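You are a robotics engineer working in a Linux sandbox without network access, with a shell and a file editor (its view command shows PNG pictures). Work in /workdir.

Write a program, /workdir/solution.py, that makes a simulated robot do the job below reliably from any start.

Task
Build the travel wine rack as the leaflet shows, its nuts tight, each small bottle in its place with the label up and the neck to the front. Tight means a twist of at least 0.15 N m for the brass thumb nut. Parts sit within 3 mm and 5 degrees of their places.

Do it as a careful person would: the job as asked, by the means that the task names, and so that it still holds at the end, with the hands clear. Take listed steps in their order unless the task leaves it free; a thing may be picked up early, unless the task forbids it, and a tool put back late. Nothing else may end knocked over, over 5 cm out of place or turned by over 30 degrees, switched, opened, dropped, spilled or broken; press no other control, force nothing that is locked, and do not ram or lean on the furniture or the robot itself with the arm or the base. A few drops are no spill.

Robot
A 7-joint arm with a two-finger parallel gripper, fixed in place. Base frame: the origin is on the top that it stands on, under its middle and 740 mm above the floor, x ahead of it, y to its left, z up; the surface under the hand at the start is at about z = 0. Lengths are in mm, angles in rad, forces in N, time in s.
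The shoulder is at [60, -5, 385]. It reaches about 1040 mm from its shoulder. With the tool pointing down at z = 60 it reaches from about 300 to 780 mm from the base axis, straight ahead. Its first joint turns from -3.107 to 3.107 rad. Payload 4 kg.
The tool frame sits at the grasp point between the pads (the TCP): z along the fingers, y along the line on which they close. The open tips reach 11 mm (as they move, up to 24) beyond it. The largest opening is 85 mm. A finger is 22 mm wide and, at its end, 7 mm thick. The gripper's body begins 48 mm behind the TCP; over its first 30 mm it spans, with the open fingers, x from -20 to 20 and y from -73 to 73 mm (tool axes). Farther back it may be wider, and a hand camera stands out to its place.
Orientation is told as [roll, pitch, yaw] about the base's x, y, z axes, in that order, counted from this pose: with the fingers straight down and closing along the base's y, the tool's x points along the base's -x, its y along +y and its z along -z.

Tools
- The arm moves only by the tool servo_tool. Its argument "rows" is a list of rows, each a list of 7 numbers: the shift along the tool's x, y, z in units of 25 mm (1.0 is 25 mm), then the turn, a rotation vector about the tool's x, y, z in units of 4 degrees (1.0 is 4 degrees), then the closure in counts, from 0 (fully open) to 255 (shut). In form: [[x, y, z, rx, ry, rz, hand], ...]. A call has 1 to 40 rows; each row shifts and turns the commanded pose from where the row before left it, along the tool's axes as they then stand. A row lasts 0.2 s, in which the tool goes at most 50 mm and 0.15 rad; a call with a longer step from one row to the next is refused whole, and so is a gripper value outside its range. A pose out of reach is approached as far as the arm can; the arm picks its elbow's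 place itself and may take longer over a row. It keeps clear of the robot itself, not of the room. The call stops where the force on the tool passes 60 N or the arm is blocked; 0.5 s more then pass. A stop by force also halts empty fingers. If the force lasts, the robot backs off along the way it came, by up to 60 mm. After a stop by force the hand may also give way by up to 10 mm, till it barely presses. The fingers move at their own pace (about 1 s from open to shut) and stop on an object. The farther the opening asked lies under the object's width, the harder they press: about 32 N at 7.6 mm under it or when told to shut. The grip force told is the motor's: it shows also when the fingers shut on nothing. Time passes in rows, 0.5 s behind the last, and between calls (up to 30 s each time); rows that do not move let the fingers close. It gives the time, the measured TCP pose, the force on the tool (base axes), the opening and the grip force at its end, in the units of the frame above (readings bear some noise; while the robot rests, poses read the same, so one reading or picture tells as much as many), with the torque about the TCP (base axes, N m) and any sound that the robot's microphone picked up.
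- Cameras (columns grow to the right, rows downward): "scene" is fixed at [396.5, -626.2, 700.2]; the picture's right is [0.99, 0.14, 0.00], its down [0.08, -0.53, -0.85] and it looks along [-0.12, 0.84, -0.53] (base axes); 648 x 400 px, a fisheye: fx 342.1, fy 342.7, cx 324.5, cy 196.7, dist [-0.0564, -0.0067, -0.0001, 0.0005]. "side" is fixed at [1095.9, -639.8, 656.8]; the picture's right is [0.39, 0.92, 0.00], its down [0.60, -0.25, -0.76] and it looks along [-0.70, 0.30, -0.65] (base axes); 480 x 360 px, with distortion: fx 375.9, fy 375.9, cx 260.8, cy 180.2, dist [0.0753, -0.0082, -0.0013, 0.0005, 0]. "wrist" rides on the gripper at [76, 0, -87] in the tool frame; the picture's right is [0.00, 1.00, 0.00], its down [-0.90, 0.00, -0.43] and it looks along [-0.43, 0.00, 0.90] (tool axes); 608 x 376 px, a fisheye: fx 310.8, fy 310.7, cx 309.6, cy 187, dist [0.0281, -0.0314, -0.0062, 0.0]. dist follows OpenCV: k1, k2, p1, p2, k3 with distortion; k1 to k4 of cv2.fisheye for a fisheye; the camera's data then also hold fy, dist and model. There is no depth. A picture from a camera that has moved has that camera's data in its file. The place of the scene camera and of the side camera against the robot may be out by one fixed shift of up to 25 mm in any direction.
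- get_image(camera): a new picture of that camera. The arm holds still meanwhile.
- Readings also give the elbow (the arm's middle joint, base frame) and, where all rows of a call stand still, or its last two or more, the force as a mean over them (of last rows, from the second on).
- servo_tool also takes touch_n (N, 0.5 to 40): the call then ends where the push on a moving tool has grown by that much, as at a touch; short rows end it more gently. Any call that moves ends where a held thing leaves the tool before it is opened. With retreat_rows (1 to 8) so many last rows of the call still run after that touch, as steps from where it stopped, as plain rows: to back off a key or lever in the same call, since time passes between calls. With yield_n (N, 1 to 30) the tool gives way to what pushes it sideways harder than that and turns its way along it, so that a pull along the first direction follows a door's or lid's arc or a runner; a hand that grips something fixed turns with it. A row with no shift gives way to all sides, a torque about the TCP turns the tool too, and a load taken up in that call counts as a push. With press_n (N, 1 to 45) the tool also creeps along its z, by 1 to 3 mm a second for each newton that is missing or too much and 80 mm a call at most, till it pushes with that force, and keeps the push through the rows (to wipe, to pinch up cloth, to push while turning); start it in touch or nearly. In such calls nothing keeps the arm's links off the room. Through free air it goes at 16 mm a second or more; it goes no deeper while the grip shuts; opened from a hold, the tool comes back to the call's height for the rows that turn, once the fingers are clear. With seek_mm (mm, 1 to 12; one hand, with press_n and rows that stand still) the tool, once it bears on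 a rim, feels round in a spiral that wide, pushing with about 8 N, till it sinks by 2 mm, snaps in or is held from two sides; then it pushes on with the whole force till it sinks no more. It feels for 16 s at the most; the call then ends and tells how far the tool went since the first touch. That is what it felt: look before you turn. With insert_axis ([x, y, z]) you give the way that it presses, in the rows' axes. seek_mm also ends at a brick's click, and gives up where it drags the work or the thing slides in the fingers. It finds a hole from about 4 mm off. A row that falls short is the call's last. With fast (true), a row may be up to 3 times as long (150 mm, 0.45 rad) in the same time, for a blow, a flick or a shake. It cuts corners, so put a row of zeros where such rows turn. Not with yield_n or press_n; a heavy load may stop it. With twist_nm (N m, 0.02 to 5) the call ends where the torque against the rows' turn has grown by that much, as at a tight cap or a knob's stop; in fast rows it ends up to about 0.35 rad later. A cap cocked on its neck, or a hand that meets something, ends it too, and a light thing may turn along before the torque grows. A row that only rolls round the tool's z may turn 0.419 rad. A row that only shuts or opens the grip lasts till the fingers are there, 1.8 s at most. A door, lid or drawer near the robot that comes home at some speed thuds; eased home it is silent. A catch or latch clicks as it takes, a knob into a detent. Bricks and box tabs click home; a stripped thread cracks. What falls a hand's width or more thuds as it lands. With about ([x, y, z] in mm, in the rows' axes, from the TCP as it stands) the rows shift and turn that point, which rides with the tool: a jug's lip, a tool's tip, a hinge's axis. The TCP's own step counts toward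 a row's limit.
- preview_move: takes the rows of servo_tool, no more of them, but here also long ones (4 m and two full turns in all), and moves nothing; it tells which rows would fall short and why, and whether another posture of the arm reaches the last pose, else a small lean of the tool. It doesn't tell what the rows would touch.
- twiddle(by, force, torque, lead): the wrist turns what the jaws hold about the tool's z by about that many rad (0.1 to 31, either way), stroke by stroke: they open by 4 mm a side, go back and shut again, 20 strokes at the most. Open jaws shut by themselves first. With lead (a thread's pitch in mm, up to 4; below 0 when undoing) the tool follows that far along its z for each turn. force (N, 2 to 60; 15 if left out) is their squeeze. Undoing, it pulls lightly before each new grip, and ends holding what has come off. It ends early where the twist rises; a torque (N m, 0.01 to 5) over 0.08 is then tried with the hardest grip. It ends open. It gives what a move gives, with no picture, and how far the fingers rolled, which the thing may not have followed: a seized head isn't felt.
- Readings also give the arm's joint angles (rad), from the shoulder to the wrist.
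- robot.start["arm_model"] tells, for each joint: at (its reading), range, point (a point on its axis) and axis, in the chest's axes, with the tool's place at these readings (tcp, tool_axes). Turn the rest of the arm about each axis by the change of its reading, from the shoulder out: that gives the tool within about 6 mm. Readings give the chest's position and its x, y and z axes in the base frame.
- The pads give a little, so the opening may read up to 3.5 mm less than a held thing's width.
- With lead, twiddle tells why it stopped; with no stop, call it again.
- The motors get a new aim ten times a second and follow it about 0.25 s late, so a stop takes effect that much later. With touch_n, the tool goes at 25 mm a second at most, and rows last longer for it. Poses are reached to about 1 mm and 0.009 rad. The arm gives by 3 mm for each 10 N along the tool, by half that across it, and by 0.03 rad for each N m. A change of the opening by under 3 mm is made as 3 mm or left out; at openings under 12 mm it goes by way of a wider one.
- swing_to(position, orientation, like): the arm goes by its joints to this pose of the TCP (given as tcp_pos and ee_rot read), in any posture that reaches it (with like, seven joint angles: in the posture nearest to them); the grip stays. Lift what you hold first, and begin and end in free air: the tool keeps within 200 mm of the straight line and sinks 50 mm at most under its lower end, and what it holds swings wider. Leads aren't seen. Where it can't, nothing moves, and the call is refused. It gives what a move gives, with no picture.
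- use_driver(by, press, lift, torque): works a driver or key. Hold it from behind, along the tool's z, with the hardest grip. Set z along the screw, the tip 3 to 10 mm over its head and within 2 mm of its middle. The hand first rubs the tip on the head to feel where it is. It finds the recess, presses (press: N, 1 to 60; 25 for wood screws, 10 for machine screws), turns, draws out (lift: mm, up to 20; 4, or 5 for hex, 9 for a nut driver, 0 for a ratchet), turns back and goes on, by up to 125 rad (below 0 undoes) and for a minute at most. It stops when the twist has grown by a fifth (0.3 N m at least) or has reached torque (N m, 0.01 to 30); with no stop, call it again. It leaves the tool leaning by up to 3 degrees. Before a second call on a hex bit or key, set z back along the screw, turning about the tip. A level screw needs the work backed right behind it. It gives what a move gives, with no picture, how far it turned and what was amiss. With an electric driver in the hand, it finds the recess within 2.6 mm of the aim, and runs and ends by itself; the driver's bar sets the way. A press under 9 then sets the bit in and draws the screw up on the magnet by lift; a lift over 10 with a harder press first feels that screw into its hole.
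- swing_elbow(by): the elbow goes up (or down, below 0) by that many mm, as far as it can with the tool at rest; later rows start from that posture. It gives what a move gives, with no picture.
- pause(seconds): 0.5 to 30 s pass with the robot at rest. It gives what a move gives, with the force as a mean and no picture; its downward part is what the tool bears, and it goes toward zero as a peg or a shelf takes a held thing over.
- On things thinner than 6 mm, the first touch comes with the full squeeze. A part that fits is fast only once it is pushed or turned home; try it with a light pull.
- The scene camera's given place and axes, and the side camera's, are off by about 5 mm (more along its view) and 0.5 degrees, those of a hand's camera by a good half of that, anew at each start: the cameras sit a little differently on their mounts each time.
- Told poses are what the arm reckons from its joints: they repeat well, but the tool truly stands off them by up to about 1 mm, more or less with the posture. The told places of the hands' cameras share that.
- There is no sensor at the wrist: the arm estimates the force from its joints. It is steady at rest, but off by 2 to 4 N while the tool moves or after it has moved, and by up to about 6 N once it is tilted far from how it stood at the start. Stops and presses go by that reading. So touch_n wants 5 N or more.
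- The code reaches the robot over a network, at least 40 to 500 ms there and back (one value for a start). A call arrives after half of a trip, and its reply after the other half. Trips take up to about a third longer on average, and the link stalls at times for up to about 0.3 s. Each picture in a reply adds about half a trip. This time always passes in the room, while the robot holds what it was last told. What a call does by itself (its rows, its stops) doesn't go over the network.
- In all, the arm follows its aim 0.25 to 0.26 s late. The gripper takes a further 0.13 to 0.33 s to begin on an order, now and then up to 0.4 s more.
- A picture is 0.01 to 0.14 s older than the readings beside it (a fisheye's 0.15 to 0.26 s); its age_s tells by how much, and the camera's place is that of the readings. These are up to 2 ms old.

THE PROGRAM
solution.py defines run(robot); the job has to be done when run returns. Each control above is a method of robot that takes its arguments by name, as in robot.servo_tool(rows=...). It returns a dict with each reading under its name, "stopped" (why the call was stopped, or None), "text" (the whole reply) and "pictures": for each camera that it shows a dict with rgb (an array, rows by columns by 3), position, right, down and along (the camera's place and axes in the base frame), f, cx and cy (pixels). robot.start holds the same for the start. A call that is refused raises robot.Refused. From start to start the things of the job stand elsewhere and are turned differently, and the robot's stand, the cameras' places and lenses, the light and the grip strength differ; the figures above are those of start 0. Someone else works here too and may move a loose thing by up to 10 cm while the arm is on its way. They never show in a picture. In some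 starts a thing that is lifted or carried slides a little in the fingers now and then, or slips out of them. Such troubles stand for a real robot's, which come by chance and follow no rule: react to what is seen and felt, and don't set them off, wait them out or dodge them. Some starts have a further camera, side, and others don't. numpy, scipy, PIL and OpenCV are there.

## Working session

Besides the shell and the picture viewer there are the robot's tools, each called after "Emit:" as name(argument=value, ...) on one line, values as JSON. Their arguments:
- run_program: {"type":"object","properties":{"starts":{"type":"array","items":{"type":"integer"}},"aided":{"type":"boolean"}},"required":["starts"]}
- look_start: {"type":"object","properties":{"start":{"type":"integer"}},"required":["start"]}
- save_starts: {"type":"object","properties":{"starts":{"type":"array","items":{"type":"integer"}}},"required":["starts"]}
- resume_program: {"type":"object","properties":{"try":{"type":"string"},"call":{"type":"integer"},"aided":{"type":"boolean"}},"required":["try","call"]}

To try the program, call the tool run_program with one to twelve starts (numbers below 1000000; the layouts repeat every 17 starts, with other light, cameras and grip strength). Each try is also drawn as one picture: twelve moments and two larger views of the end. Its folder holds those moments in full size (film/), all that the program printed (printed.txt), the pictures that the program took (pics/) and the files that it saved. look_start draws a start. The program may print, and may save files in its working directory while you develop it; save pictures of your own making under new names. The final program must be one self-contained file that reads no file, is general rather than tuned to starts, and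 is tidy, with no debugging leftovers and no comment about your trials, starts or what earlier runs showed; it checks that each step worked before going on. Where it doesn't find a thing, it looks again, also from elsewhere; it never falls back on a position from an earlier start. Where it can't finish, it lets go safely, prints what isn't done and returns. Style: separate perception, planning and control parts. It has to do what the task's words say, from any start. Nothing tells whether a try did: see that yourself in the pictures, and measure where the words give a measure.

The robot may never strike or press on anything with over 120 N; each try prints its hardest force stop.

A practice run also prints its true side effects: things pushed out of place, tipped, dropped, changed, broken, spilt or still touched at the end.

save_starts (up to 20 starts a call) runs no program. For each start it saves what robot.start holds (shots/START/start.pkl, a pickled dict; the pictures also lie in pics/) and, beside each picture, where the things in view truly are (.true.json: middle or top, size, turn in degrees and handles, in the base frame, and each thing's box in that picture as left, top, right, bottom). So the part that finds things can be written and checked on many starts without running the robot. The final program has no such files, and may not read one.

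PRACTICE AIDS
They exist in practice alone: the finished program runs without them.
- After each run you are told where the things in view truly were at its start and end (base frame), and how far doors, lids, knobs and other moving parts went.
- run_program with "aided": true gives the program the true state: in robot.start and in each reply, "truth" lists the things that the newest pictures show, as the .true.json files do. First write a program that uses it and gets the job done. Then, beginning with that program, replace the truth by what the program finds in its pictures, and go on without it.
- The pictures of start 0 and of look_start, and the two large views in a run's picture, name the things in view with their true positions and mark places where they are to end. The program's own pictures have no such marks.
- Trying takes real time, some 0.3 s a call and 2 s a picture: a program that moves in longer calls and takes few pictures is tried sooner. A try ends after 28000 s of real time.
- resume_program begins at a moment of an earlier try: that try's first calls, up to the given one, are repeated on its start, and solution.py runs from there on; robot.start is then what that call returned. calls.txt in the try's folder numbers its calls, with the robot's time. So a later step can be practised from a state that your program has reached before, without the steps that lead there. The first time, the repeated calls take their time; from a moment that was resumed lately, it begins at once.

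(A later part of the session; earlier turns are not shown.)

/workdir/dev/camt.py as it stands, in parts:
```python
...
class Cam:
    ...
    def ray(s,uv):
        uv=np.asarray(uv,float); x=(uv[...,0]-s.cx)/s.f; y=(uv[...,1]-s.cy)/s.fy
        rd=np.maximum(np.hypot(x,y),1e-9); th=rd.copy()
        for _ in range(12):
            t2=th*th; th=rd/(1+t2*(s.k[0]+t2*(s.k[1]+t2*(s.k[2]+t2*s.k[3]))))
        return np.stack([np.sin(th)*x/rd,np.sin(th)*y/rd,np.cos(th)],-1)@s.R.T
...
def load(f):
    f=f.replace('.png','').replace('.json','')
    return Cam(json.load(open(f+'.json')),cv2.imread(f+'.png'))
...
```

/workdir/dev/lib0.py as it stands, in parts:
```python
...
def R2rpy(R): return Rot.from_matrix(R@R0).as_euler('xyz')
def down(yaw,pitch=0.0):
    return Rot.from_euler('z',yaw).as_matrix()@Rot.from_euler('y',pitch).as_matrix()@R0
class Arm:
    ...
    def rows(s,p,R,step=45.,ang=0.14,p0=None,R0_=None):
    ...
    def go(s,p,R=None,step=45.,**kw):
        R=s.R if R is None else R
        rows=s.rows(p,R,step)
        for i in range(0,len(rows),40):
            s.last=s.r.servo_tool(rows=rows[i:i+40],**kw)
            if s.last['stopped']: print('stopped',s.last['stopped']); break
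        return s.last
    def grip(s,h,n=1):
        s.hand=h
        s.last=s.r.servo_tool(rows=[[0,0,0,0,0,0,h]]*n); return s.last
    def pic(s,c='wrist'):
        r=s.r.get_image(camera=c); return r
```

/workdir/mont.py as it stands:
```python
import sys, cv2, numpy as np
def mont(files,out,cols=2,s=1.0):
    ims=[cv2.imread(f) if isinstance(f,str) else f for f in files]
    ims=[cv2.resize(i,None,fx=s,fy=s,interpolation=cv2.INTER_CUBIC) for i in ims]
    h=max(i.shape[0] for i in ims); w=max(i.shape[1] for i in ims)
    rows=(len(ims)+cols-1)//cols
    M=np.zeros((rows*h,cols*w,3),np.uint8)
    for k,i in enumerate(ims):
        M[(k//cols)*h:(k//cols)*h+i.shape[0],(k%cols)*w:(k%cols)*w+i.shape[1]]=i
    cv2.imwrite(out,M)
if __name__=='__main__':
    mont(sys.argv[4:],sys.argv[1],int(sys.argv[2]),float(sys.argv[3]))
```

View /workdir/v/c.png

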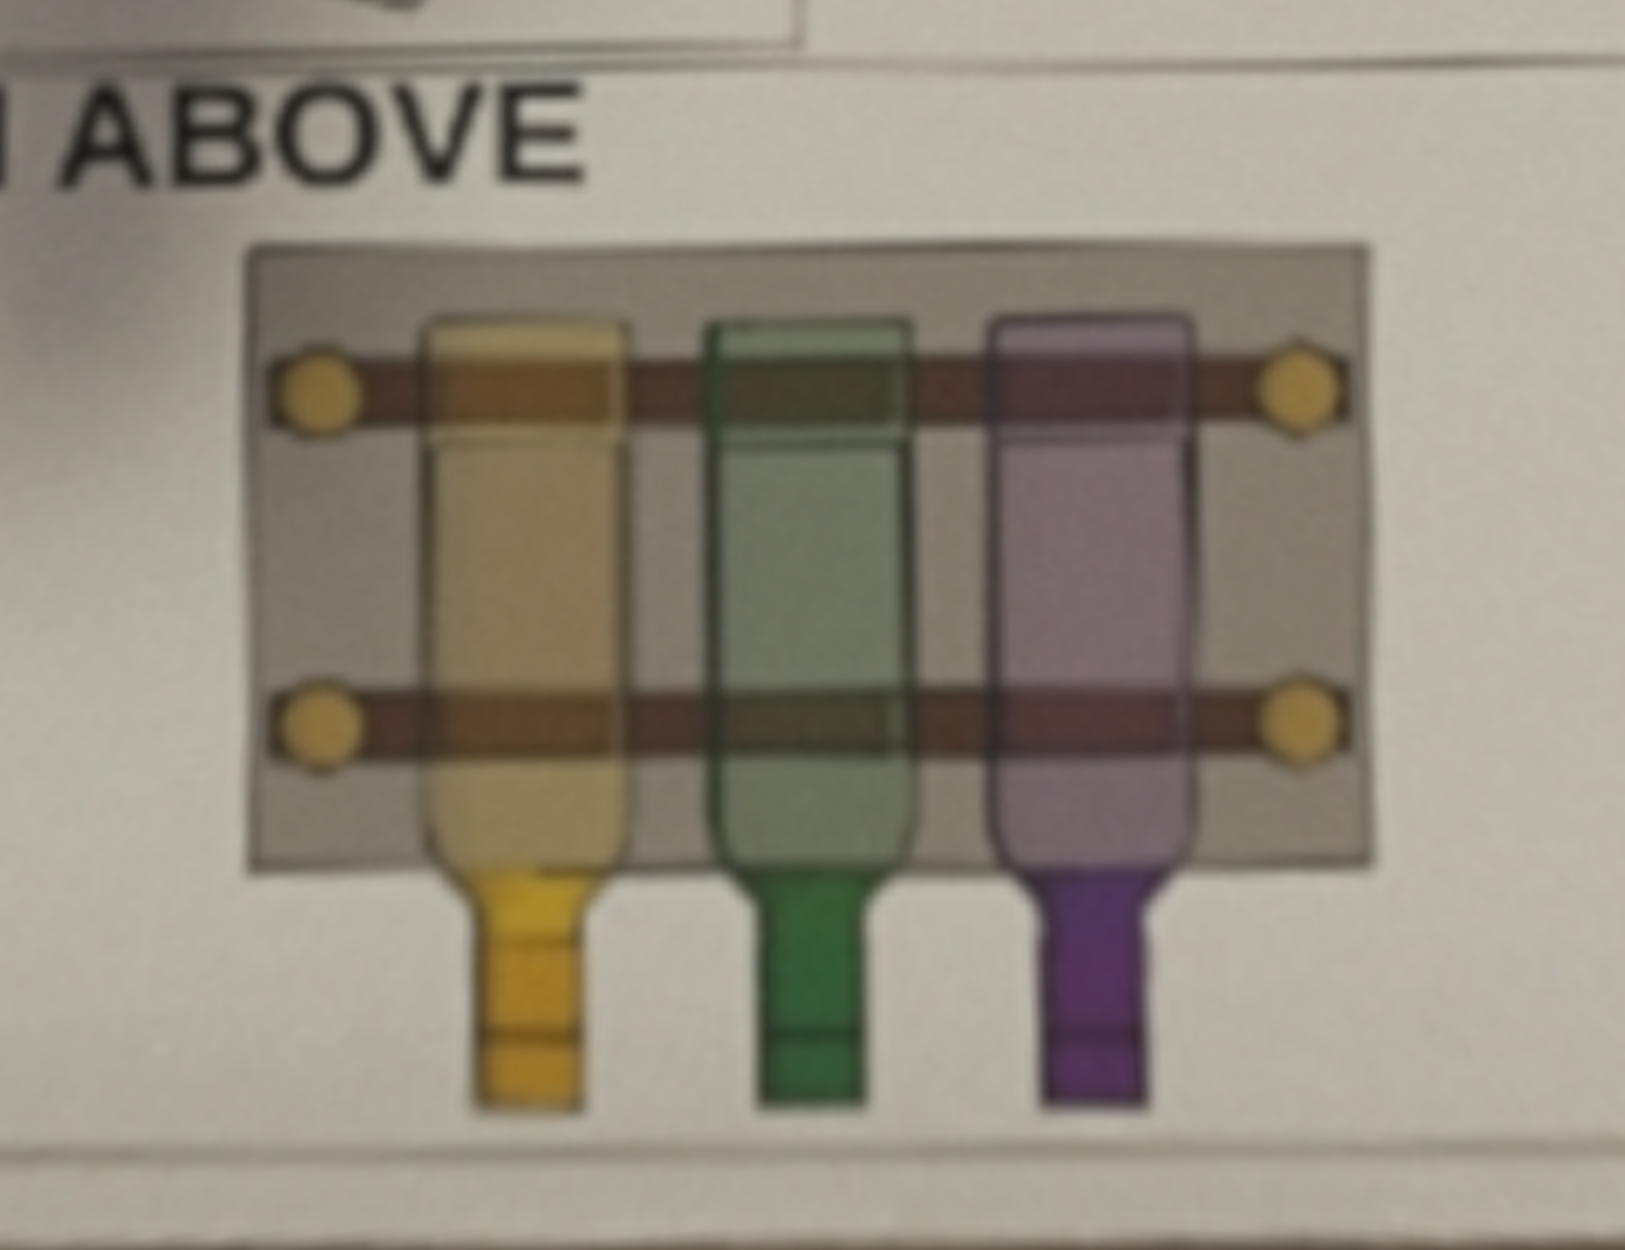

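```bash
cd /workdir; cat > dev/e3.py <<'E'
def err(a,p,R):
    return np.round(np.array(p)-a.p,2), np.round(Rot.from_matrix(R@a.R.T).as_rotvec()*1000,1)
def run(robot):
    a=Arm(robot)
    for p,y in (([358,-259,200],0.5),([400,-300,190],0.7),([100,-420,100],0),([680,-420,100],0)):
        R=down(y)
        a.go(p,R); print('go',err(a,p,R),a.last['t'],a.last['contact_force'])
        for i in range(2):
            a.grip(0); print(' zero',err(a,p,R),a.last['t'],a.last['contact_force'])
        for i in range(5):
            a.go(p,R); print(' corr',err(a,p,R),a.last['t'],a.last['contact_force'])
        for i in range(6):
            a.last=robot.servo_tool(rows=[[0.01,0,0,0,0,0,0]]); print(' x.25',err(a,p,R),a.last['contact_force'])
        for i in range(6):
            a.last=robot.servo_tool(rows=[[0,0,0,0,0,0.025,0]]); print(' rz.1',err(a,p,R),a.last['contact_force'])
        a.go([p[0],p[1],220],R)
    a.go([620,-420,330],down(0.4)); a.pic('side');a.pic('scene')
    a.go([450,-400,430],down(0.145));a.pic('scene')
    for h in (0,50,100,150,180,200,220,255):
        a.grip(h); print(h,a.last['gripper_width'],a.last['grip_force'],a.last['t'])
    a.pic('scene'); a.pic()
    a.go([450,-400,430],down(0.145+np.pi/2));a.pic('scene')
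E
cat dev/lib0.py dev/e3.py > solution.py
```

```text
(no output)
```

Emit:
run_program(starts=[0], aided=true)

```text
start 0: the program ran to its end; ended at 95 s after 101 calls; force stops 0; side effects: none; picture: runs/005_start0/film.png
truly, at the start (base frame, mm): marble rack base middle [358.0, -259.0, 68.0], turned -151.0 degrees; small green-labelled bottle middle [-63.0, -290.0, 30.0], turned -179.0 degrees; small red-labelled bottle middle [11.0, -285.0, 30.0], turned 1.0 degrees; small blue-labelled bottle middle [85.0, -288.0, 30.0], turned -179.0 degrees; walnut rail middle [41.0, -424.0, 20.0], turned 1.0 degrees; brass spacer middle [151.0, -216.0, 31.0], turned 1.0 degrees; walnut rail middle [41.0, -478.0, 20.0], turned 1.0 degrees; brass spacer middle [151.0, -266.0, 31.0], turned 1.0 degrees; small white-labelled bottle middle [783.0, -270.0, 30.0], turned 0.0 degrees; small purple-labelled bottle middle [709.0, -274.0, 30.0], turned 180.0 degrees; small yellow-labelled bottle middle [635.0, -270.0, 30.0], turned 0.0 degrees; walnut rail middle [681.0, -409.0, 20.0], turned 0.0 degrees; brass spacer middle [569.0, -202.0, 31.0], turned 0.0 degrees; walnut rail middle [681.0, -463.0, 20.0], turned 0.0 degrees; brass spacer middle [569.0, -252.0, 31.0], turned 0.0 degrees; brass thumb nut middle [152.0, -316.0, 16.0], turned 1.0 degrees
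truly, at the end (base frame, mm): marble rack base middle [358.0, -259.0, 68.0], turned -151.0 degrees; small green-labelled bottle middle [-63.0, -290.0, 30.0], turned -179.0 degrees; small red-labelled bottle middle [11.0, -285.0, 30.0], turned 1.0 degrees; small blue-labelled bottle middle [85.0, -288.0, 30.0], turned -179.0 degrees; walnut rail middle [41.0, -424.0, 20.0], turned 1.0 degrees; brass spacer middle [151.0, -216.0, 31.0], turned 1.0 degrees; walnut rail middle [41.0, -478.0, 20.0], turned 1.0 degrees; brass spacer middle [151.0, -266.0, 31.0], turned 1.0 degrees; small white-labelled bottle middle [783.0, -270.0, 30.0], turned 0.0 degrees; small purple-labelled bottle middle [709.0, -274.0, 30.0], turned 180.0 degrees; small yellow-labelled bottle middle [635.0, -270.0, 30.0], turned 0.0 degrees; walnut rail middle [681.0, -409.0, 20.0], turned 0.0 degrees; brass spacer middle [569.0, -202.0, 31.0], turned 0.0 degrees; walnut rail middle [681.0, -463.0, 20.0], turned 0.0 degrees; brass spacer middle [569.0, -252.0, 31.0], turned 0.0 degrees; brass thumb nut middle [152.0, -316.0, 16.0], turned 1.0 degrees
-0.5]), array([-2., -0., -2.])) [1.6, -0.4, 0.0]
 x.25 (array([ 0.7, -0.3, -0.5]), array([-2., -0., -2.])) [1.6, -0.2, 0.0]
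 x.25 (array([ 1.8, -0.1, -0.4]), array([-2., -0., -2.])) [2.0, -0.5, 0.1]
 x.25 (array([ 1.6, -0.2, -0.3]), array([-2., -0., -2.])) [1.8, -0.5, 0.0]
 x.25 (array([ 1.6, -0.2, -0.4]), array([-2., -0., -2.])) [1.9, -0.5, 0.1]
 rz.1 (array([ 1.6, -0.2, -0.4]), array([-2., -0., -2.])) [1.9, -0.7, 0.1]
 rz.1 (array([ 1.6, -0.1, -0.4]), array([-2.,  0.,  7.])) [2.0, -0.2, 0.1]
 rz.1 (array([ 1.7, -0.2, -0.3]), array([-2.,  0.,  7.])) [2.0, -0.4, 0.0]
 rz.1 (array([ 1.6, -0.1, -0.3]), array([-2.,  0.,  7.])) [2.0, -0.3, 0.1]
 rz.1 (array([ 1.6, -0.1, -0.3]), array([-2.,  0.,  7.])) [2.2, -0.3, 0.0]
 rz.1 (array([ 1.7, -0.1, -0.3]), array([-2.,  0.,  7.])) [2.1, -0.4, 0.1]
go (array([12.3, -3.6, -2. ]), array([0., 7., 3.])) 58.4 [-0.2, -1.5, -1.9]
 zero (array([12.3, -3.5, -2.2]), array([0., 7., 3.])) 59.2 [-0.2, -1.8, -1.7]
 zero (array([12.3, -3.6, -2.1]), array([0., 7., 3.])) 60.1 [-0.2, -1.8, -1.7]
 corr (array([11.6, -3.8, -1.2]), array([-0.,  9., -4.])) 61.1 [-0.2, -1.3, -1.7]
 corr (array([10.6, -4.1, -1.7]), array([ 2., 10., -4.])) 61.9 [-0.5, -1.3, -1.9]
 corr (array([10.7, -4.1, -1.4]), array([ 2., 10., -4.])) 62.7 [-0.5, -1.4, -1.9]
 corr (array([ 9.6, -3.7, -0.5]), array([ 4., 12., -4.])) 63.4 [-0.1, -1.0, -2.1]
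 corr (array([ 8.8, -4. , -0.7]), array([ 5., 14., -3.])) 64.2 [0.1, -1.2, -1.9]
 x.25 (array([ 8.9, -3.9, -0.6]), array([ 5., 14., -3.])) [0.1, -0.9, -1.9]
 x.25 (array([ 8.9, -3.9, -0.6]), array([ 5., 14., -3.])) [0.1, -1.2, -2.0]
 x.25 (array([ 8.9, -3.9, -0.6]), array([ 5., 14., -3.])) [0.2, -1.2, -1.8]
 x.25 (array([ 8.9, -3.9, -0.6]), array([ 5., 14., -3.])) [0.1, -1.1, -1.9]
 x.25 (array([ 8.9, -3.9, -0.6]), array([ 5., 14., -3.])) [0.0, -1.4, -1.8]
 x.25 (array([ 8.9, -3.9, -0.6]), array([ 5., 14., -3.])) [0.3, -1.1, -1.8]
 rz.1 (array([ 8.9, -3.9, -0.6]), array([ 5., 14., -3.])) [0.2, -1.2, -1.9]
 rz.1 (array([ 8.5, -4.1, -1. ]), array([ 5., 17.,  5.])) [-0.4, -1.2, -1.5]
 rz.1 (array([ 9.8, -3.8, -0.8]), array([ 3., 14.,  5.])) [-0.4, -0.8, -1.8]
 rz.1 (array([ 9.8, -3.8, -0.9]), array([ 5., 14.,  5.])) [-0.5, -0.8, -2.3]
 rz.1 (array([ 9.8, -3.8, -0.8]), array([ 5., 14.,  5.])) [-0.6, -0.7, -2.1]
 rz.1 (array([ 9.8, -3.8, -0.9]), array([ 5., 14.,  5.])) [-0.7, -0.7, -2.1]
0 85.3 0.0 83.4
50 68.3 0.1 84.6
100 52.4 0.0 85.9
150 35.1 0.0 87.1
180 25.1 0.0 88.3
200 18.4 0.0 89.4
220 11.1 0.0 90.4
255 0.0 23.3 91.6
```

```bash
cd /workdir; head -50 runs/005_start0/printed.txt | sed 's/array//g'; python3 - <<'E'
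import glob,cv2
from mont import mont
fs=sorted(glob.glob('runs/005_start0/pics/*.png'))[3:]
print(fs)
mont(fs,'v/a.png',2,1.5)
E
```

```text
go (([0.3, 0.4, 0.5]), ([-3.5, -1.9,  1. ])) 2.0 [0.2, -0.2, -2.1]
 zero (([0. , 0.3, 0.4]), ([-1.8, -1. ,  1. ])) 2.7 [0.1, 0.1, -2.1]
 zero (([0. , 0.2, 0.4]), ([-3.5, -1.9,  1. ])) 3.5 [0.2, -0.1, -2.1]
 corr (([ 0.4,  0.2, -0.8]), ([ 5.8, -0.2,  3. ])) 4.3 [-0.7, 0.1, -1.8]
 corr (([-0.8, -0.1,  0.3]), ([-2.6, -1.4, -8. ])) 5.0 [-0.4, 0.3, -1.5]
 corr (([0.3, 0.1, 0.4]), ([-3.5, -1.9,  1. ])) 5.8 [-0.1, -0.1, -0.7]
 corr (([ 0.3,  0.1, -1. ]), ([5.5, 8.7, 1. ])) 6.6 [0.4, -0.1, -0.7]
 corr (([-0.7,  0. ,  0.3]), ([-2.6, -3.7,  1. ])) 7.4 [0.1, -0.7, -0.5]
 x.25 (([-0.7,  0. ,  0.1]), ([-1.8, -1. ,  1. ])) [-0.1, -0.6, -0.5]
 x.25 (([0.4, 0.1, 0.2]), ([-1.8, -1. ,  1. ])) [0.2, -0.5, -0.6]
 x.25 (([0.3, 0.1, 0.1]), ([-1.8, -1. ,  1. ])) [0.1, -0.5, -0.6]
 x.25 (([0.3, 0.1, 0.1]), ([-1.8, -1. ,  1. ])) [0.1, -0.8, -0.6]
 x.25 (([0.3, 0.1, 0.1]), ([-1.8, -1. ,  1. ])) [-0.1, -0.6, -0.6]
 x.25 (([0.3, 0.1, 0.1]), ([-1.8, -1. ,  1. ])) [0.0, -0.6, -0.5]
 rz.1 (([0.3, 0.1, 0.1]), ([-1.8, -1. ,  1. ])) [-0.2, -0.6, -0.5]
 rz.1 (([0.3, 0.1, 0.1]), ([-1.8, -1. ,  1. ])) [-0.1, -0.6, -0.7]
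 rz.1 (([0.2, 0. , 0.1]), ([-1.8, -0.9, 11. ])) [0.5, -0.3, -0.7]
 rz.1 (([0.3, 0. , 0.2]), ([-3.5, -1.9,  9. ])) [0.6, -0.1, -0.7]
 rz.1 (([0.3, 0.1, 0.2]), ([-1.8, -1. ,  9. ])) [0.6, 0.0, -0.7]
 rz.1 (([0.3, 0. , 0.2]), ([-1.8, -1. ,  9. ])) [0.6, -0.1, -0.7]
go (([0.2, 1. , 1. ]), ([-0.2, -2.8,  0. ])) 18.4 [-0.1, 0.0, -1.0]
 zero (([0.4, 0.3, 0.9]), ([ 1.3, -1.5,  2. ])) 19.2 [0.8, 0.4, -1.1]
 zero (([0.3, 0.3, 0.9]), ([ 1.3, -1.5,  2. ])) 19.9 [0.7, 0.4, -1.2]
 corr (([ 0. ,  0.3, -0.1]), ([ 1.3, -1.5,  2. ])) 20.7 [1.0, 0.2, -1.2]
 corr (([ 0. ,  0.3, -0.1]), ([ 1.3, -1.5,  2. ])) 21.4 [1.0, 0.3, -1.2]
 corr (([ 0.4, -0.8, -0.1]), ([ 1.3, -1.5,  2. ])) 22.2 [0.8, 0.0, -1.2]
 corr (([-0.4,  0.9, -0.1]), ([ 0.4,  4.2, -5. ])) 23.0 [2.2, -0.7, -0.9]
 corr (([ 0.3, -0.2,  0.2]), ([0.4, 4.2, 3. ])) 23.7 [1.9, -0.1, -1.4]
 x.25 (([ 0.2, -0.2,  0.5]), ([-0.4,  3.6,  3. ])) [2.1, -0.1, -1.6]
 x.25 (([ 0.2, -0.2,  0.4]), ([0.4, 4.2, 3. ])) [2.0, -0.1, -1.6]
 x.25 (([ 0.2, -0.2,  0.4]), ([0.4, 4.2, 3. ])) [1.9, -0.2, -1.4]
 x.25 (([ 0.2, -0.2,  0.4]), ([0.4, 4.2, 3. ])) [1.9, -0.1, -1.5]
 x.25 (([1.2, 0. , 0.3]), ([0.4, 4.2, 3. ])) [2.1, 0.0, -1.6]
 x.25 (([1.1, 0. , 0.2]), ([0.4, 4.2, 3. ])) [2.0, 0.0, -1.5]
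 rz.1 (([1.1, 0. , 0.3]), ([-0.4,  3.6,  3. ])) [2.0, 0.0, -1.5]
 rz.1 (([1.1, 0. , 0.3]), ([0.4, 4.2, 3. ])) [1.9, 0.0, -1.6]
 rz.1 (([1.1, 0. , 0.2]), ([0.4, 4.2, 3. ])) [2.0, 0.1, -1.5]
 rz.1 (([1.1, 0. , 0.3]), ([0.4, 4.2, 3. ])) [2.1, 0.2, -1.5]
 rz.1 (([1.1, 0. , 0.3]), ([-0.4,  3.6,  3. ])) [1.9, -0.2, -1.3]
 rz.1 (([ 1.1, -0.1,  0.3]), ([-0.4,  3.6, 12. ])) [2.1, 0.1, -1.5]
go (([-0.2, -0.8, -1. ]), ([-2., -0., -2.])) 36.6 [0.0, -0.1, -0.7]
 zero (([ 1. , -0.8, -0.8]), ([-2., -0., -2.])) 38.1 [0.0, 0.0, -0.5]
 zero (([ 0.8, -0.8, -0.8]), ([-2., -0., -2.])) 38.9 [0.3, -0.2, -0.6]
 corr (([-0.5,  0.3,  0.2]), ([-2., -0., -2.])) 39.7 [0.4, 0.2, -0.1]
 corr (([0.3, 0.3, 0.2]), ([-4.,  0.,  7.])) 40.6 [0.1, 0.3, -0.7]
 corr (([-0.3, -0.7, -0.5]), ([ 5.,  2., -1.])) 41.3 [0.1, 0.1, -1.1]
 corr (([-0.6,  0.9,  0.6]), ([-2., -9., -2.])) 42.1 [1.3, 0.4, -0.4]
 corr (([ 0.8, -0.4, -0.5]), ([-2., -0., -2.])) 42.9 [1.7, -0.5, 0.1]
 x.25 (([ 0.7, -0.3, -0.5]), ([-2., -0., -2.])) [1.6, -0.2, 0.1]
 x.25 (([ 0.7, -0.3, -0.5]), ([-2., -0., -2.])) [1.6, -0.4, 0.0]
['runs/005_start0/pics/100_side.png', 'runs/005_start0/pics/101_scene.png', 'runs/005_start0/pics/103_scene.png', 'runs/005_start0/pics/113_scene.png', 'runs/005_start0/pics/114_wrist.png', 'runs/005_start0/pics/116_scene.png']
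```

View /workdir/v/a.png

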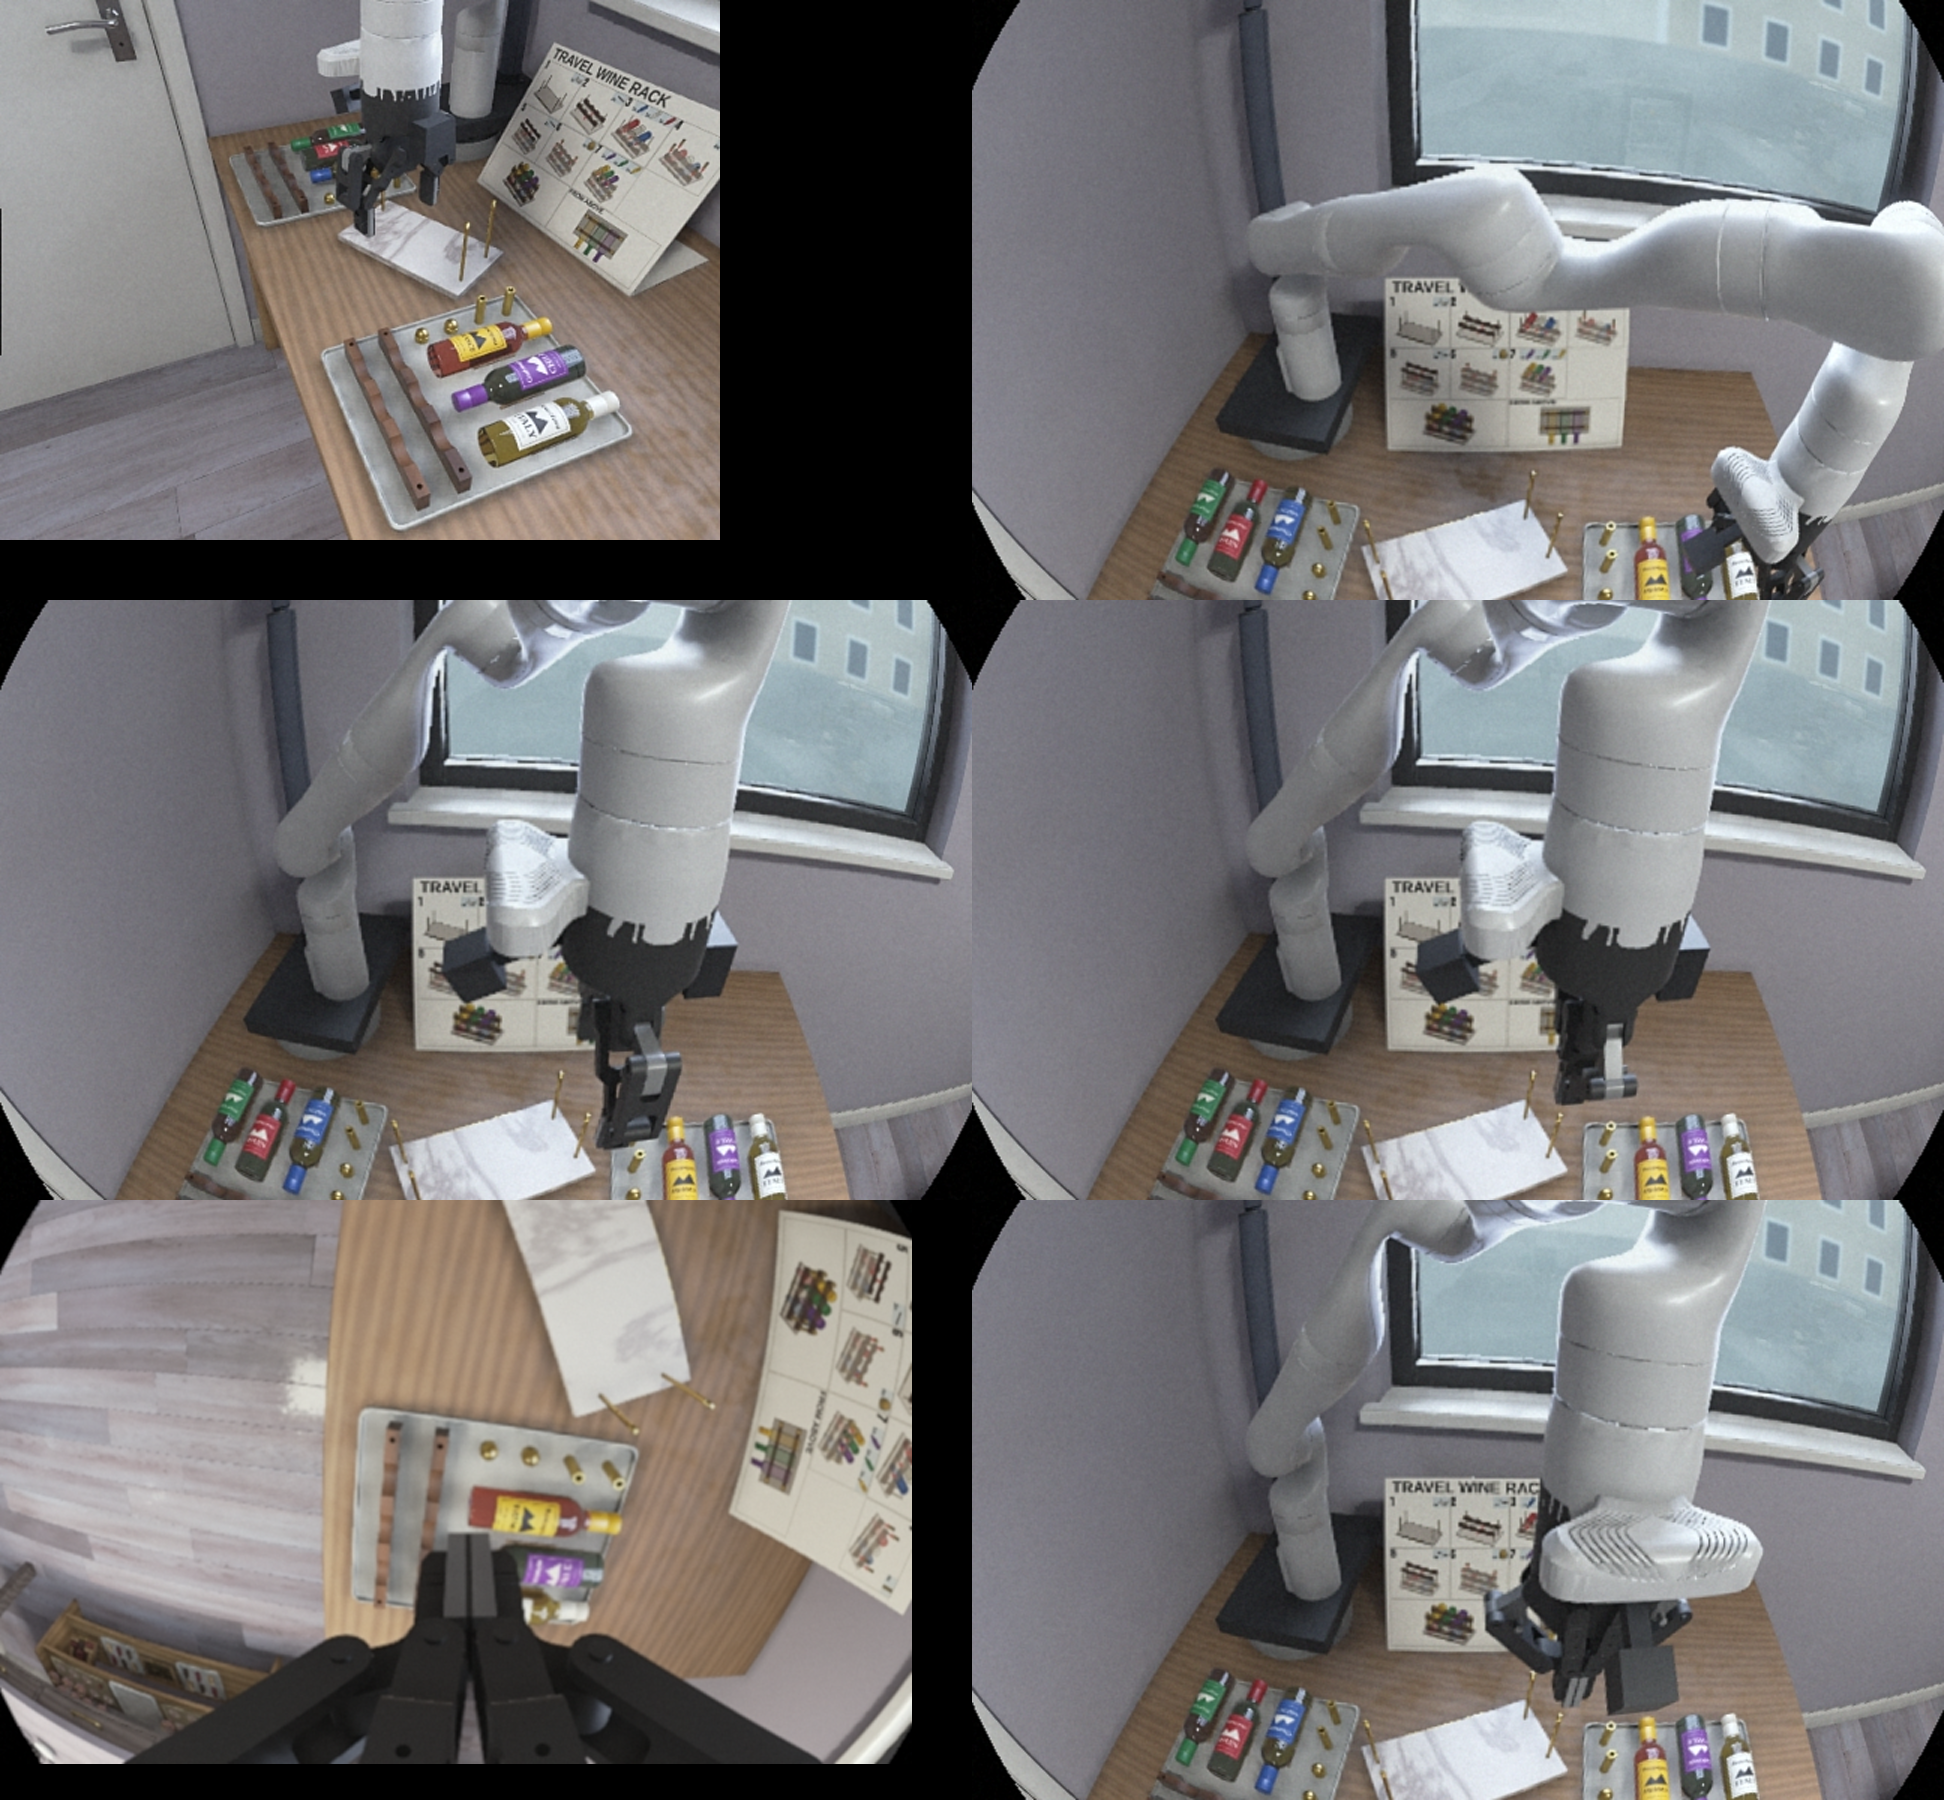

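```bash
cd /workdir; cat > dev/ba.py <<'E'
import sys,glob; sys.path.insert(0,'dev')
from camt import *
from scipy.optimize import least_squares
from scipy.spatial.transform import Rotation as Rot
import copy
def corr(c,x):
    d=copy.copy(c); d.p=c.p+c.R@x[:3]; d.R=c.R@Rot.from_rotvec(x[3:6]/1000).as_matrix()
    if len(x)>6: d.f=c.f+x[6]; d.fy=c.fy+x[6]; d.cx=c.cx+x[7]; d.cy=c.cy+x[8]
    return d
def epi(a,b,u,v):
    r=a.ray(u); s=b.ray(v); t=b.p-a.p; t=t/np.linalg.norm(t)
    e=np.cross(r,s)@t
    return 310*e/np.sqrt((np.cross(r,t)**2).sum(1)+(np.cross(s,t)**2).sum(1))
def matches(cs):
    sift=cv2.SIFT_create(contrastThreshold=0.02,enable_precise_upscale=True)
    m=np.full((376,608),255,np.uint8); m[230:,:220]=0; m[230:,400:]=0;m[365:]=0
    K=[sift.detectAndCompute(c.img,m) for c in cs]; M=[]
    for i in range(len(cs)):
      for j in range(i+1,len(cs)):
        if np.linalg.norm(cs[i].p-cs[j].p)<20: continue
        g=[(K[i][0][m.queryIdx].pt,K[j][0][m.trainIdx].pt) for m,n in cv2.BFMatcher().knnMatch(K[i][1],K[j][1],k=2) if m.distance<.75*n.distance]
        if len(g)<8: continue
        g=np.array(g); e=epi(cs[i],cs[j],g[:,0],g[:,1]); ok=np.abs(e)<12
        if ok.sum()>=10: M.append((i,j,g[ok,0],g[ok,1]))
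    return M
if __name__=='__main__':
  for sel in (['003'],['004'],['003','004']):
    cs=[load(f) for r in sel for f in sorted(glob.glob(f'runs/{r}_start0/pics/*wrist.png'))[1:]]
    M=matches(cs)
    for n in (6,9):
        def f(x):
            cc=[corr(c,x) for c in cs]
            return np.concatenate([epi(cc[i],cc[j],u,v) for i,j,u,v in M])
        x=np.zeros(n)
        for sc in (3,1,.5): x=least_squares(f,x,loss='cauchy',f_scale=sc).x
        print(sel,len(M),len(f(x)),np.round(x,2),np.median(np.abs(f(x*0))),np.median(np.abs(f(x))))
E
python3 dev/ba.py
```

```text
['003'] 59 6759 [-1.18 -1.59 -3.02 -4.84 -0.06  3.95] 0.6464793550088072 0.4287606934714982
['003'] 59 6759 [-1.18 -2.   -0.71 -3.42  4.05  3.64 -1.55  1.26 -0.58] 0.6464793550088072 0.422630202530756
['004'] 49 3876 [-2.57 -2.34 -1.57 -2.2   2.35  3.99] 1.1184700439603743 1.0254915499139363
['004'] 49 3876 [-1.96 -1.61 -4.68 -0.67  7.82  4.09  1.67  1.91 -0.61] 1.1184700439603743 1.024650535077807
['003', '004'] 206 14814 [-1.54 -1.66 -2.94 -4.98  1.19  3.54] 0.8069349795538379 0.5780177848882387
['003', '004'] 206 14814 [-1.55 -1.78 -1.74 -3.65  8.77  3.37 -0.91  2.27 -0.38] 0.8069349795538379 0.5706788265969317
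```

```bash
cd /workdir; cat > dev/e4.py <<'E'
def run(robot):
    import time
    a=Arm(robot)
    p=a.p; R=a.R
    def go(p1,R1,extra=0):
        nonlocal p,R
        a.last=robot.servo_tool(rows=a.rows(p1,R1,p0=p,R0_=R)+[[0,0,0,0,0,0,0]]*extra); p=np.array(p1,float);R=R1
    def show(tag):
        print(tag,np.round(p,2),np.round(np.degrees(R2rpy(R)),2),'->',np.round(a.p,1),np.round(np.degrees(a.last['ee_rot']),1),a.last['contact_force'])
    go([358,-259,200],down(0.5)); show('go')
    c=a.pic()['pictures']['wrist']; print(c['position'],c['right'],c['age_s'])
    c=a.pic()['pictures']['wrist']; print(c['position'],c['right'],c['age_s'])
    a.last=robot.pause(seconds=1); show('pause')
    c=a.pic()['pictures']['wrist']; print(c['position'],c['right'],c['age_s'])
    for i in range(16):
        go(p+[.17,.23,.13],R,1); show('xyz')
    for i in range(12):
        go(p-[.17,.23,.13],R,1); show('-xyz')
    for i in range(14):
        go(p,Rot.from_rotvec([0,0,np.radians(.11)]).as_matrix()@R,1); show('rz')
    for i in range(14):
        go(p,Rot.from_rotvec([0,0,np.radians(-.11)]).as_matrix()@R,1); show('-rz')
    for i in range(14):
        go(p,R@Rot.from_rotvec([0,np.radians(.11),0]).as_matrix(),1); show('ry')
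    go([358,-259,200],down(2.5));show('go')
    for i in range(14):
        go(p,Rot.from_rotvec([0,0,np.radians(.11)]).as_matrix()@R,1); show('rz')
    for i in range(14):
        go(p,R@Rot.from_rotvec([0,np.radians(.11),0]).as_matrix(),1); show('ry')
E
cat dev/lib0.py dev/e4.py > solution.py
```

```text
(no output)
```

Emit:
run_program(starts=[0], aided=true)

```text
start 0: the program ran to its end; ended at 102 s after 104 calls; force stops 0; side effects: none; picture: runs/006_start0/film.png
truly, at the start (base frame, mm): marble rack base middle [358.0, -259.0, 68.0], turned -151.0 degrees; small green-labelled bottle middle [-63.0, -290.0, 30.0], turned -179.0 degrees; small red-labelled bottle middle [11.0, -285.0, 30.0], turned 1.0 degrees; small blue-labelled bottle middle [85.0, -288.0, 30.0], turned -179.0 degrees; walnut rail middle [41.0, -424.0, 20.0], turned 1.0 degrees; brass spacer middle [151.0, -216.0, 31.0], turned 1.0 degrees; walnut rail middle [41.0, -478.0, 20.0], turned 1.0 degrees; brass spacer middle [151.0, -266.0, 31.0], turned 1.0 degrees; small white-labelled bottle middle [783.0, -270.0, 30.0], turned 0.0 degrees; small purple-labelled bottle middle [709.0, -274.0, 30.0], turned 180.0 degrees; small yellow-labelled bottle middle [635.0, -270.0, 30.0], turned 0.0 degrees; walnut rail middle [681.0, -409.0, 20.0], turned 0.0 degrees; brass spacer middle [569.0, -202.0, 31.0], turned 0.0 degrees; walnut rail middle [681.0, -463.0, 20.0], turned 0.0 degrees; brass spacer middle [569.0, -252.0, 31.0], turned 0.0 degrees; brass thumb nut middle [152.0, -316.0, 16.0], turned 1.0 degrees
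truly, at the end (base frame, mm): marble rack base middle [358.0, -259.0, 68.0], turned -151.0 degrees; small green-labelled bottle middle [-63.0, -290.0, 30.0], turned -179.0 degrees; small red-labelled bottle middle [11.0, -285.0, 30.0], turned 1.0 degrees; small blue-labelled bottle middle [85.0, -288.0, 30.0], turned -179.0 degrees; walnut rail middle [41.0, -424.0, 20.0], turned 1.0 degrees; brass spacer middle [151.0, -216.0, 31.0], turned 1.0 degrees; walnut rail middle [41.0, -478.0, 20.0], turned 1.0 degrees; brass spacer middle [151.0, -266.0, 31.0], turned 1.0 degrees; small white-labelled bottle middle [783.0, -270.0, 30.0], turned 0.0 degrees; small purple-labelled bottle middle [709.0, -274.0, 30.0], turned 180.0 degrees; small yellow-labelled bottle middle [635.0, -270.0, 30.0], turned 0.0 degrees; walnut rail middle [681.0, -409.0, 20.0], turned 0.0 degrees; brass spacer middle [569.0, -202.0, 31.0], turned 0.0 degrees; walnut rail middle [681.0, -463.0, 20.0], turned 0.0 degrees; brass spacer middle [569.0, -252.0, 31.0], turned 0.0 degrees; brass thumb nut middle [152.0, -316.0, 16.0], turned 1.0 degrees
 -> [ 357.9 -259.3  200.5] [1.000e-01 0.000e+00 1.441e+02] [-0.1, -0.1, 0.9]
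rz [ 358. -259.  200.] [  0.     0.   144.23] -> [ 357.9 -259.3  200.5] [1.000e-01 0.000e+00 1.441e+02] [-0.1, -0.1, 1.0]
rz [ 358. -259.  200.] [  0.     0.   144.34] -> [ 358.  -259.3  200.5] [1.000e-01 0.000e+00 1.441e+02] [-0.1, 0.1, 1.1]
rz [ 358. -259.  200.] [  0.     0.   144.45] -> [ 357.9 -259.3  200.5] [1.000e-01 0.000e+00 1.446e+02] [0.3, -0.3, 1.0]
rz [ 358. -259.  200.] [  0.     0.   144.56] -> [ 357.9 -259.3  200.5] [1.000e-01 0.000e+00 1.446e+02] [0.1, -0.1, 1.0]
rz [ 358. -259.  200.] [  0.     0.   144.67] -> [ 357.9 -259.3  200.5] [1.000e-01 0.000e+00 1.446e+02] [0.3, 0.0, 1.0]
rz [ 358. -259.  200.] [  0.     0.   144.78] -> [ 357.9 -259.3  200.5] [1.000e-01 0.000e+00 1.446e+02] [0.3, 0.0, 0.9]
ry [ 358. -259.  200.] [0.0000e+00 1.1000e-01 1.4478e+02] -> [ 357.9 -259.3  200.5] [1.000e-01 0.000e+00 1.446e+02] [0.1, 0.0, 1.0]
ry [ 358. -259.  200.] [  0.     0.22 144.78] -> [ 357.9 -259.3  200.5] [1.000e-01 0.000e+00 1.446e+02] [0.0, -0.1, 1.0]
ry [ 358. -259.  200.] [  0.     0.33 144.78] -> [ 357.9 -259.3  200.5] [1.000e-01 0.000e+00 1.446e+02] [0.3, -0.1, 1.0]
ry [ 358. -259.  200.] [  0.     0.44 144.78] -> [ 357.9 -259.3  200.5] [1.000e-01 0.000e+00 1.446e+02] [0.0, 0.1, 1.0]
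ry [ 358. -259.  200.] [  0.     0.55 144.78] -> [ 357.8 -259.2  200.6] [1.000e-01 7.000e-01 1.446e+02] [0.3, 0.8, 0.6]
ry [ 358. -259.  200.] [  0.     0.66 144.78] -> [ 357.8 -259.2  200.5] [1.000e-01 7.000e-01 1.446e+02] [0.4, 0.9, 0.7]
ry [ 358. -259.  200.] [  0.     0.77 144.78] -> [ 357.8 -259.2  200.5] [1.000e-01 7.000e-01 1.446e+02] [0.3, 1.0, 0.9]
ry [ 358. -259.  200.] [  0.     0.88 144.78] -> [ 357.8 -259.2  200.5] [1.000e-01 7.000e-01 1.446e+02] [0.3, 1.0, 0.8]
ry [ 358. -259.  200.] [  0.     0.99 144.78] -> [ 357.8 -259.2  200.5] [1.000e-01 7.000e-01 1.446e+02] [0.2, 1.0, 0.8]
ry [ 358. -259.  200.] [  0.     1.1  144.78] -> [ 357.8 -259.2  200.5] [1.000e-01 7.000e-01 1.446e+02] [0.4, 1.0, 0.9]
ry [ 358. -259.  200.] [  0.     1.21 144.78] -> [ 357.7 -259.   200.3] [1.000e-01 1.100e+00 1.446e+02] [-0.4, 0.9, 1.3]
ry [ 358. -259.  200.] [  0.     1.32 144.78] -> [ 357.7 -259.1  200.2] [1.000e-01 1.100e+00 1.446e+02] [-0.5, 0.7, 1.2]
ry [ 358. -259.  200.] [  0.     1.43 144.78] -> [ 357.7 -259.1  200.2] [1.000e-01 1.100e+00 1.446e+02] [-0.5, 0.8, 1.2]
ry [ 358. -259.  200.] [  0.     1.54 144.78] -> [ 357.7 -259.1  200.2] [1.000e-01 1.100e+00 1.446e+02] [-0.4, 0.9, 1.2]
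```

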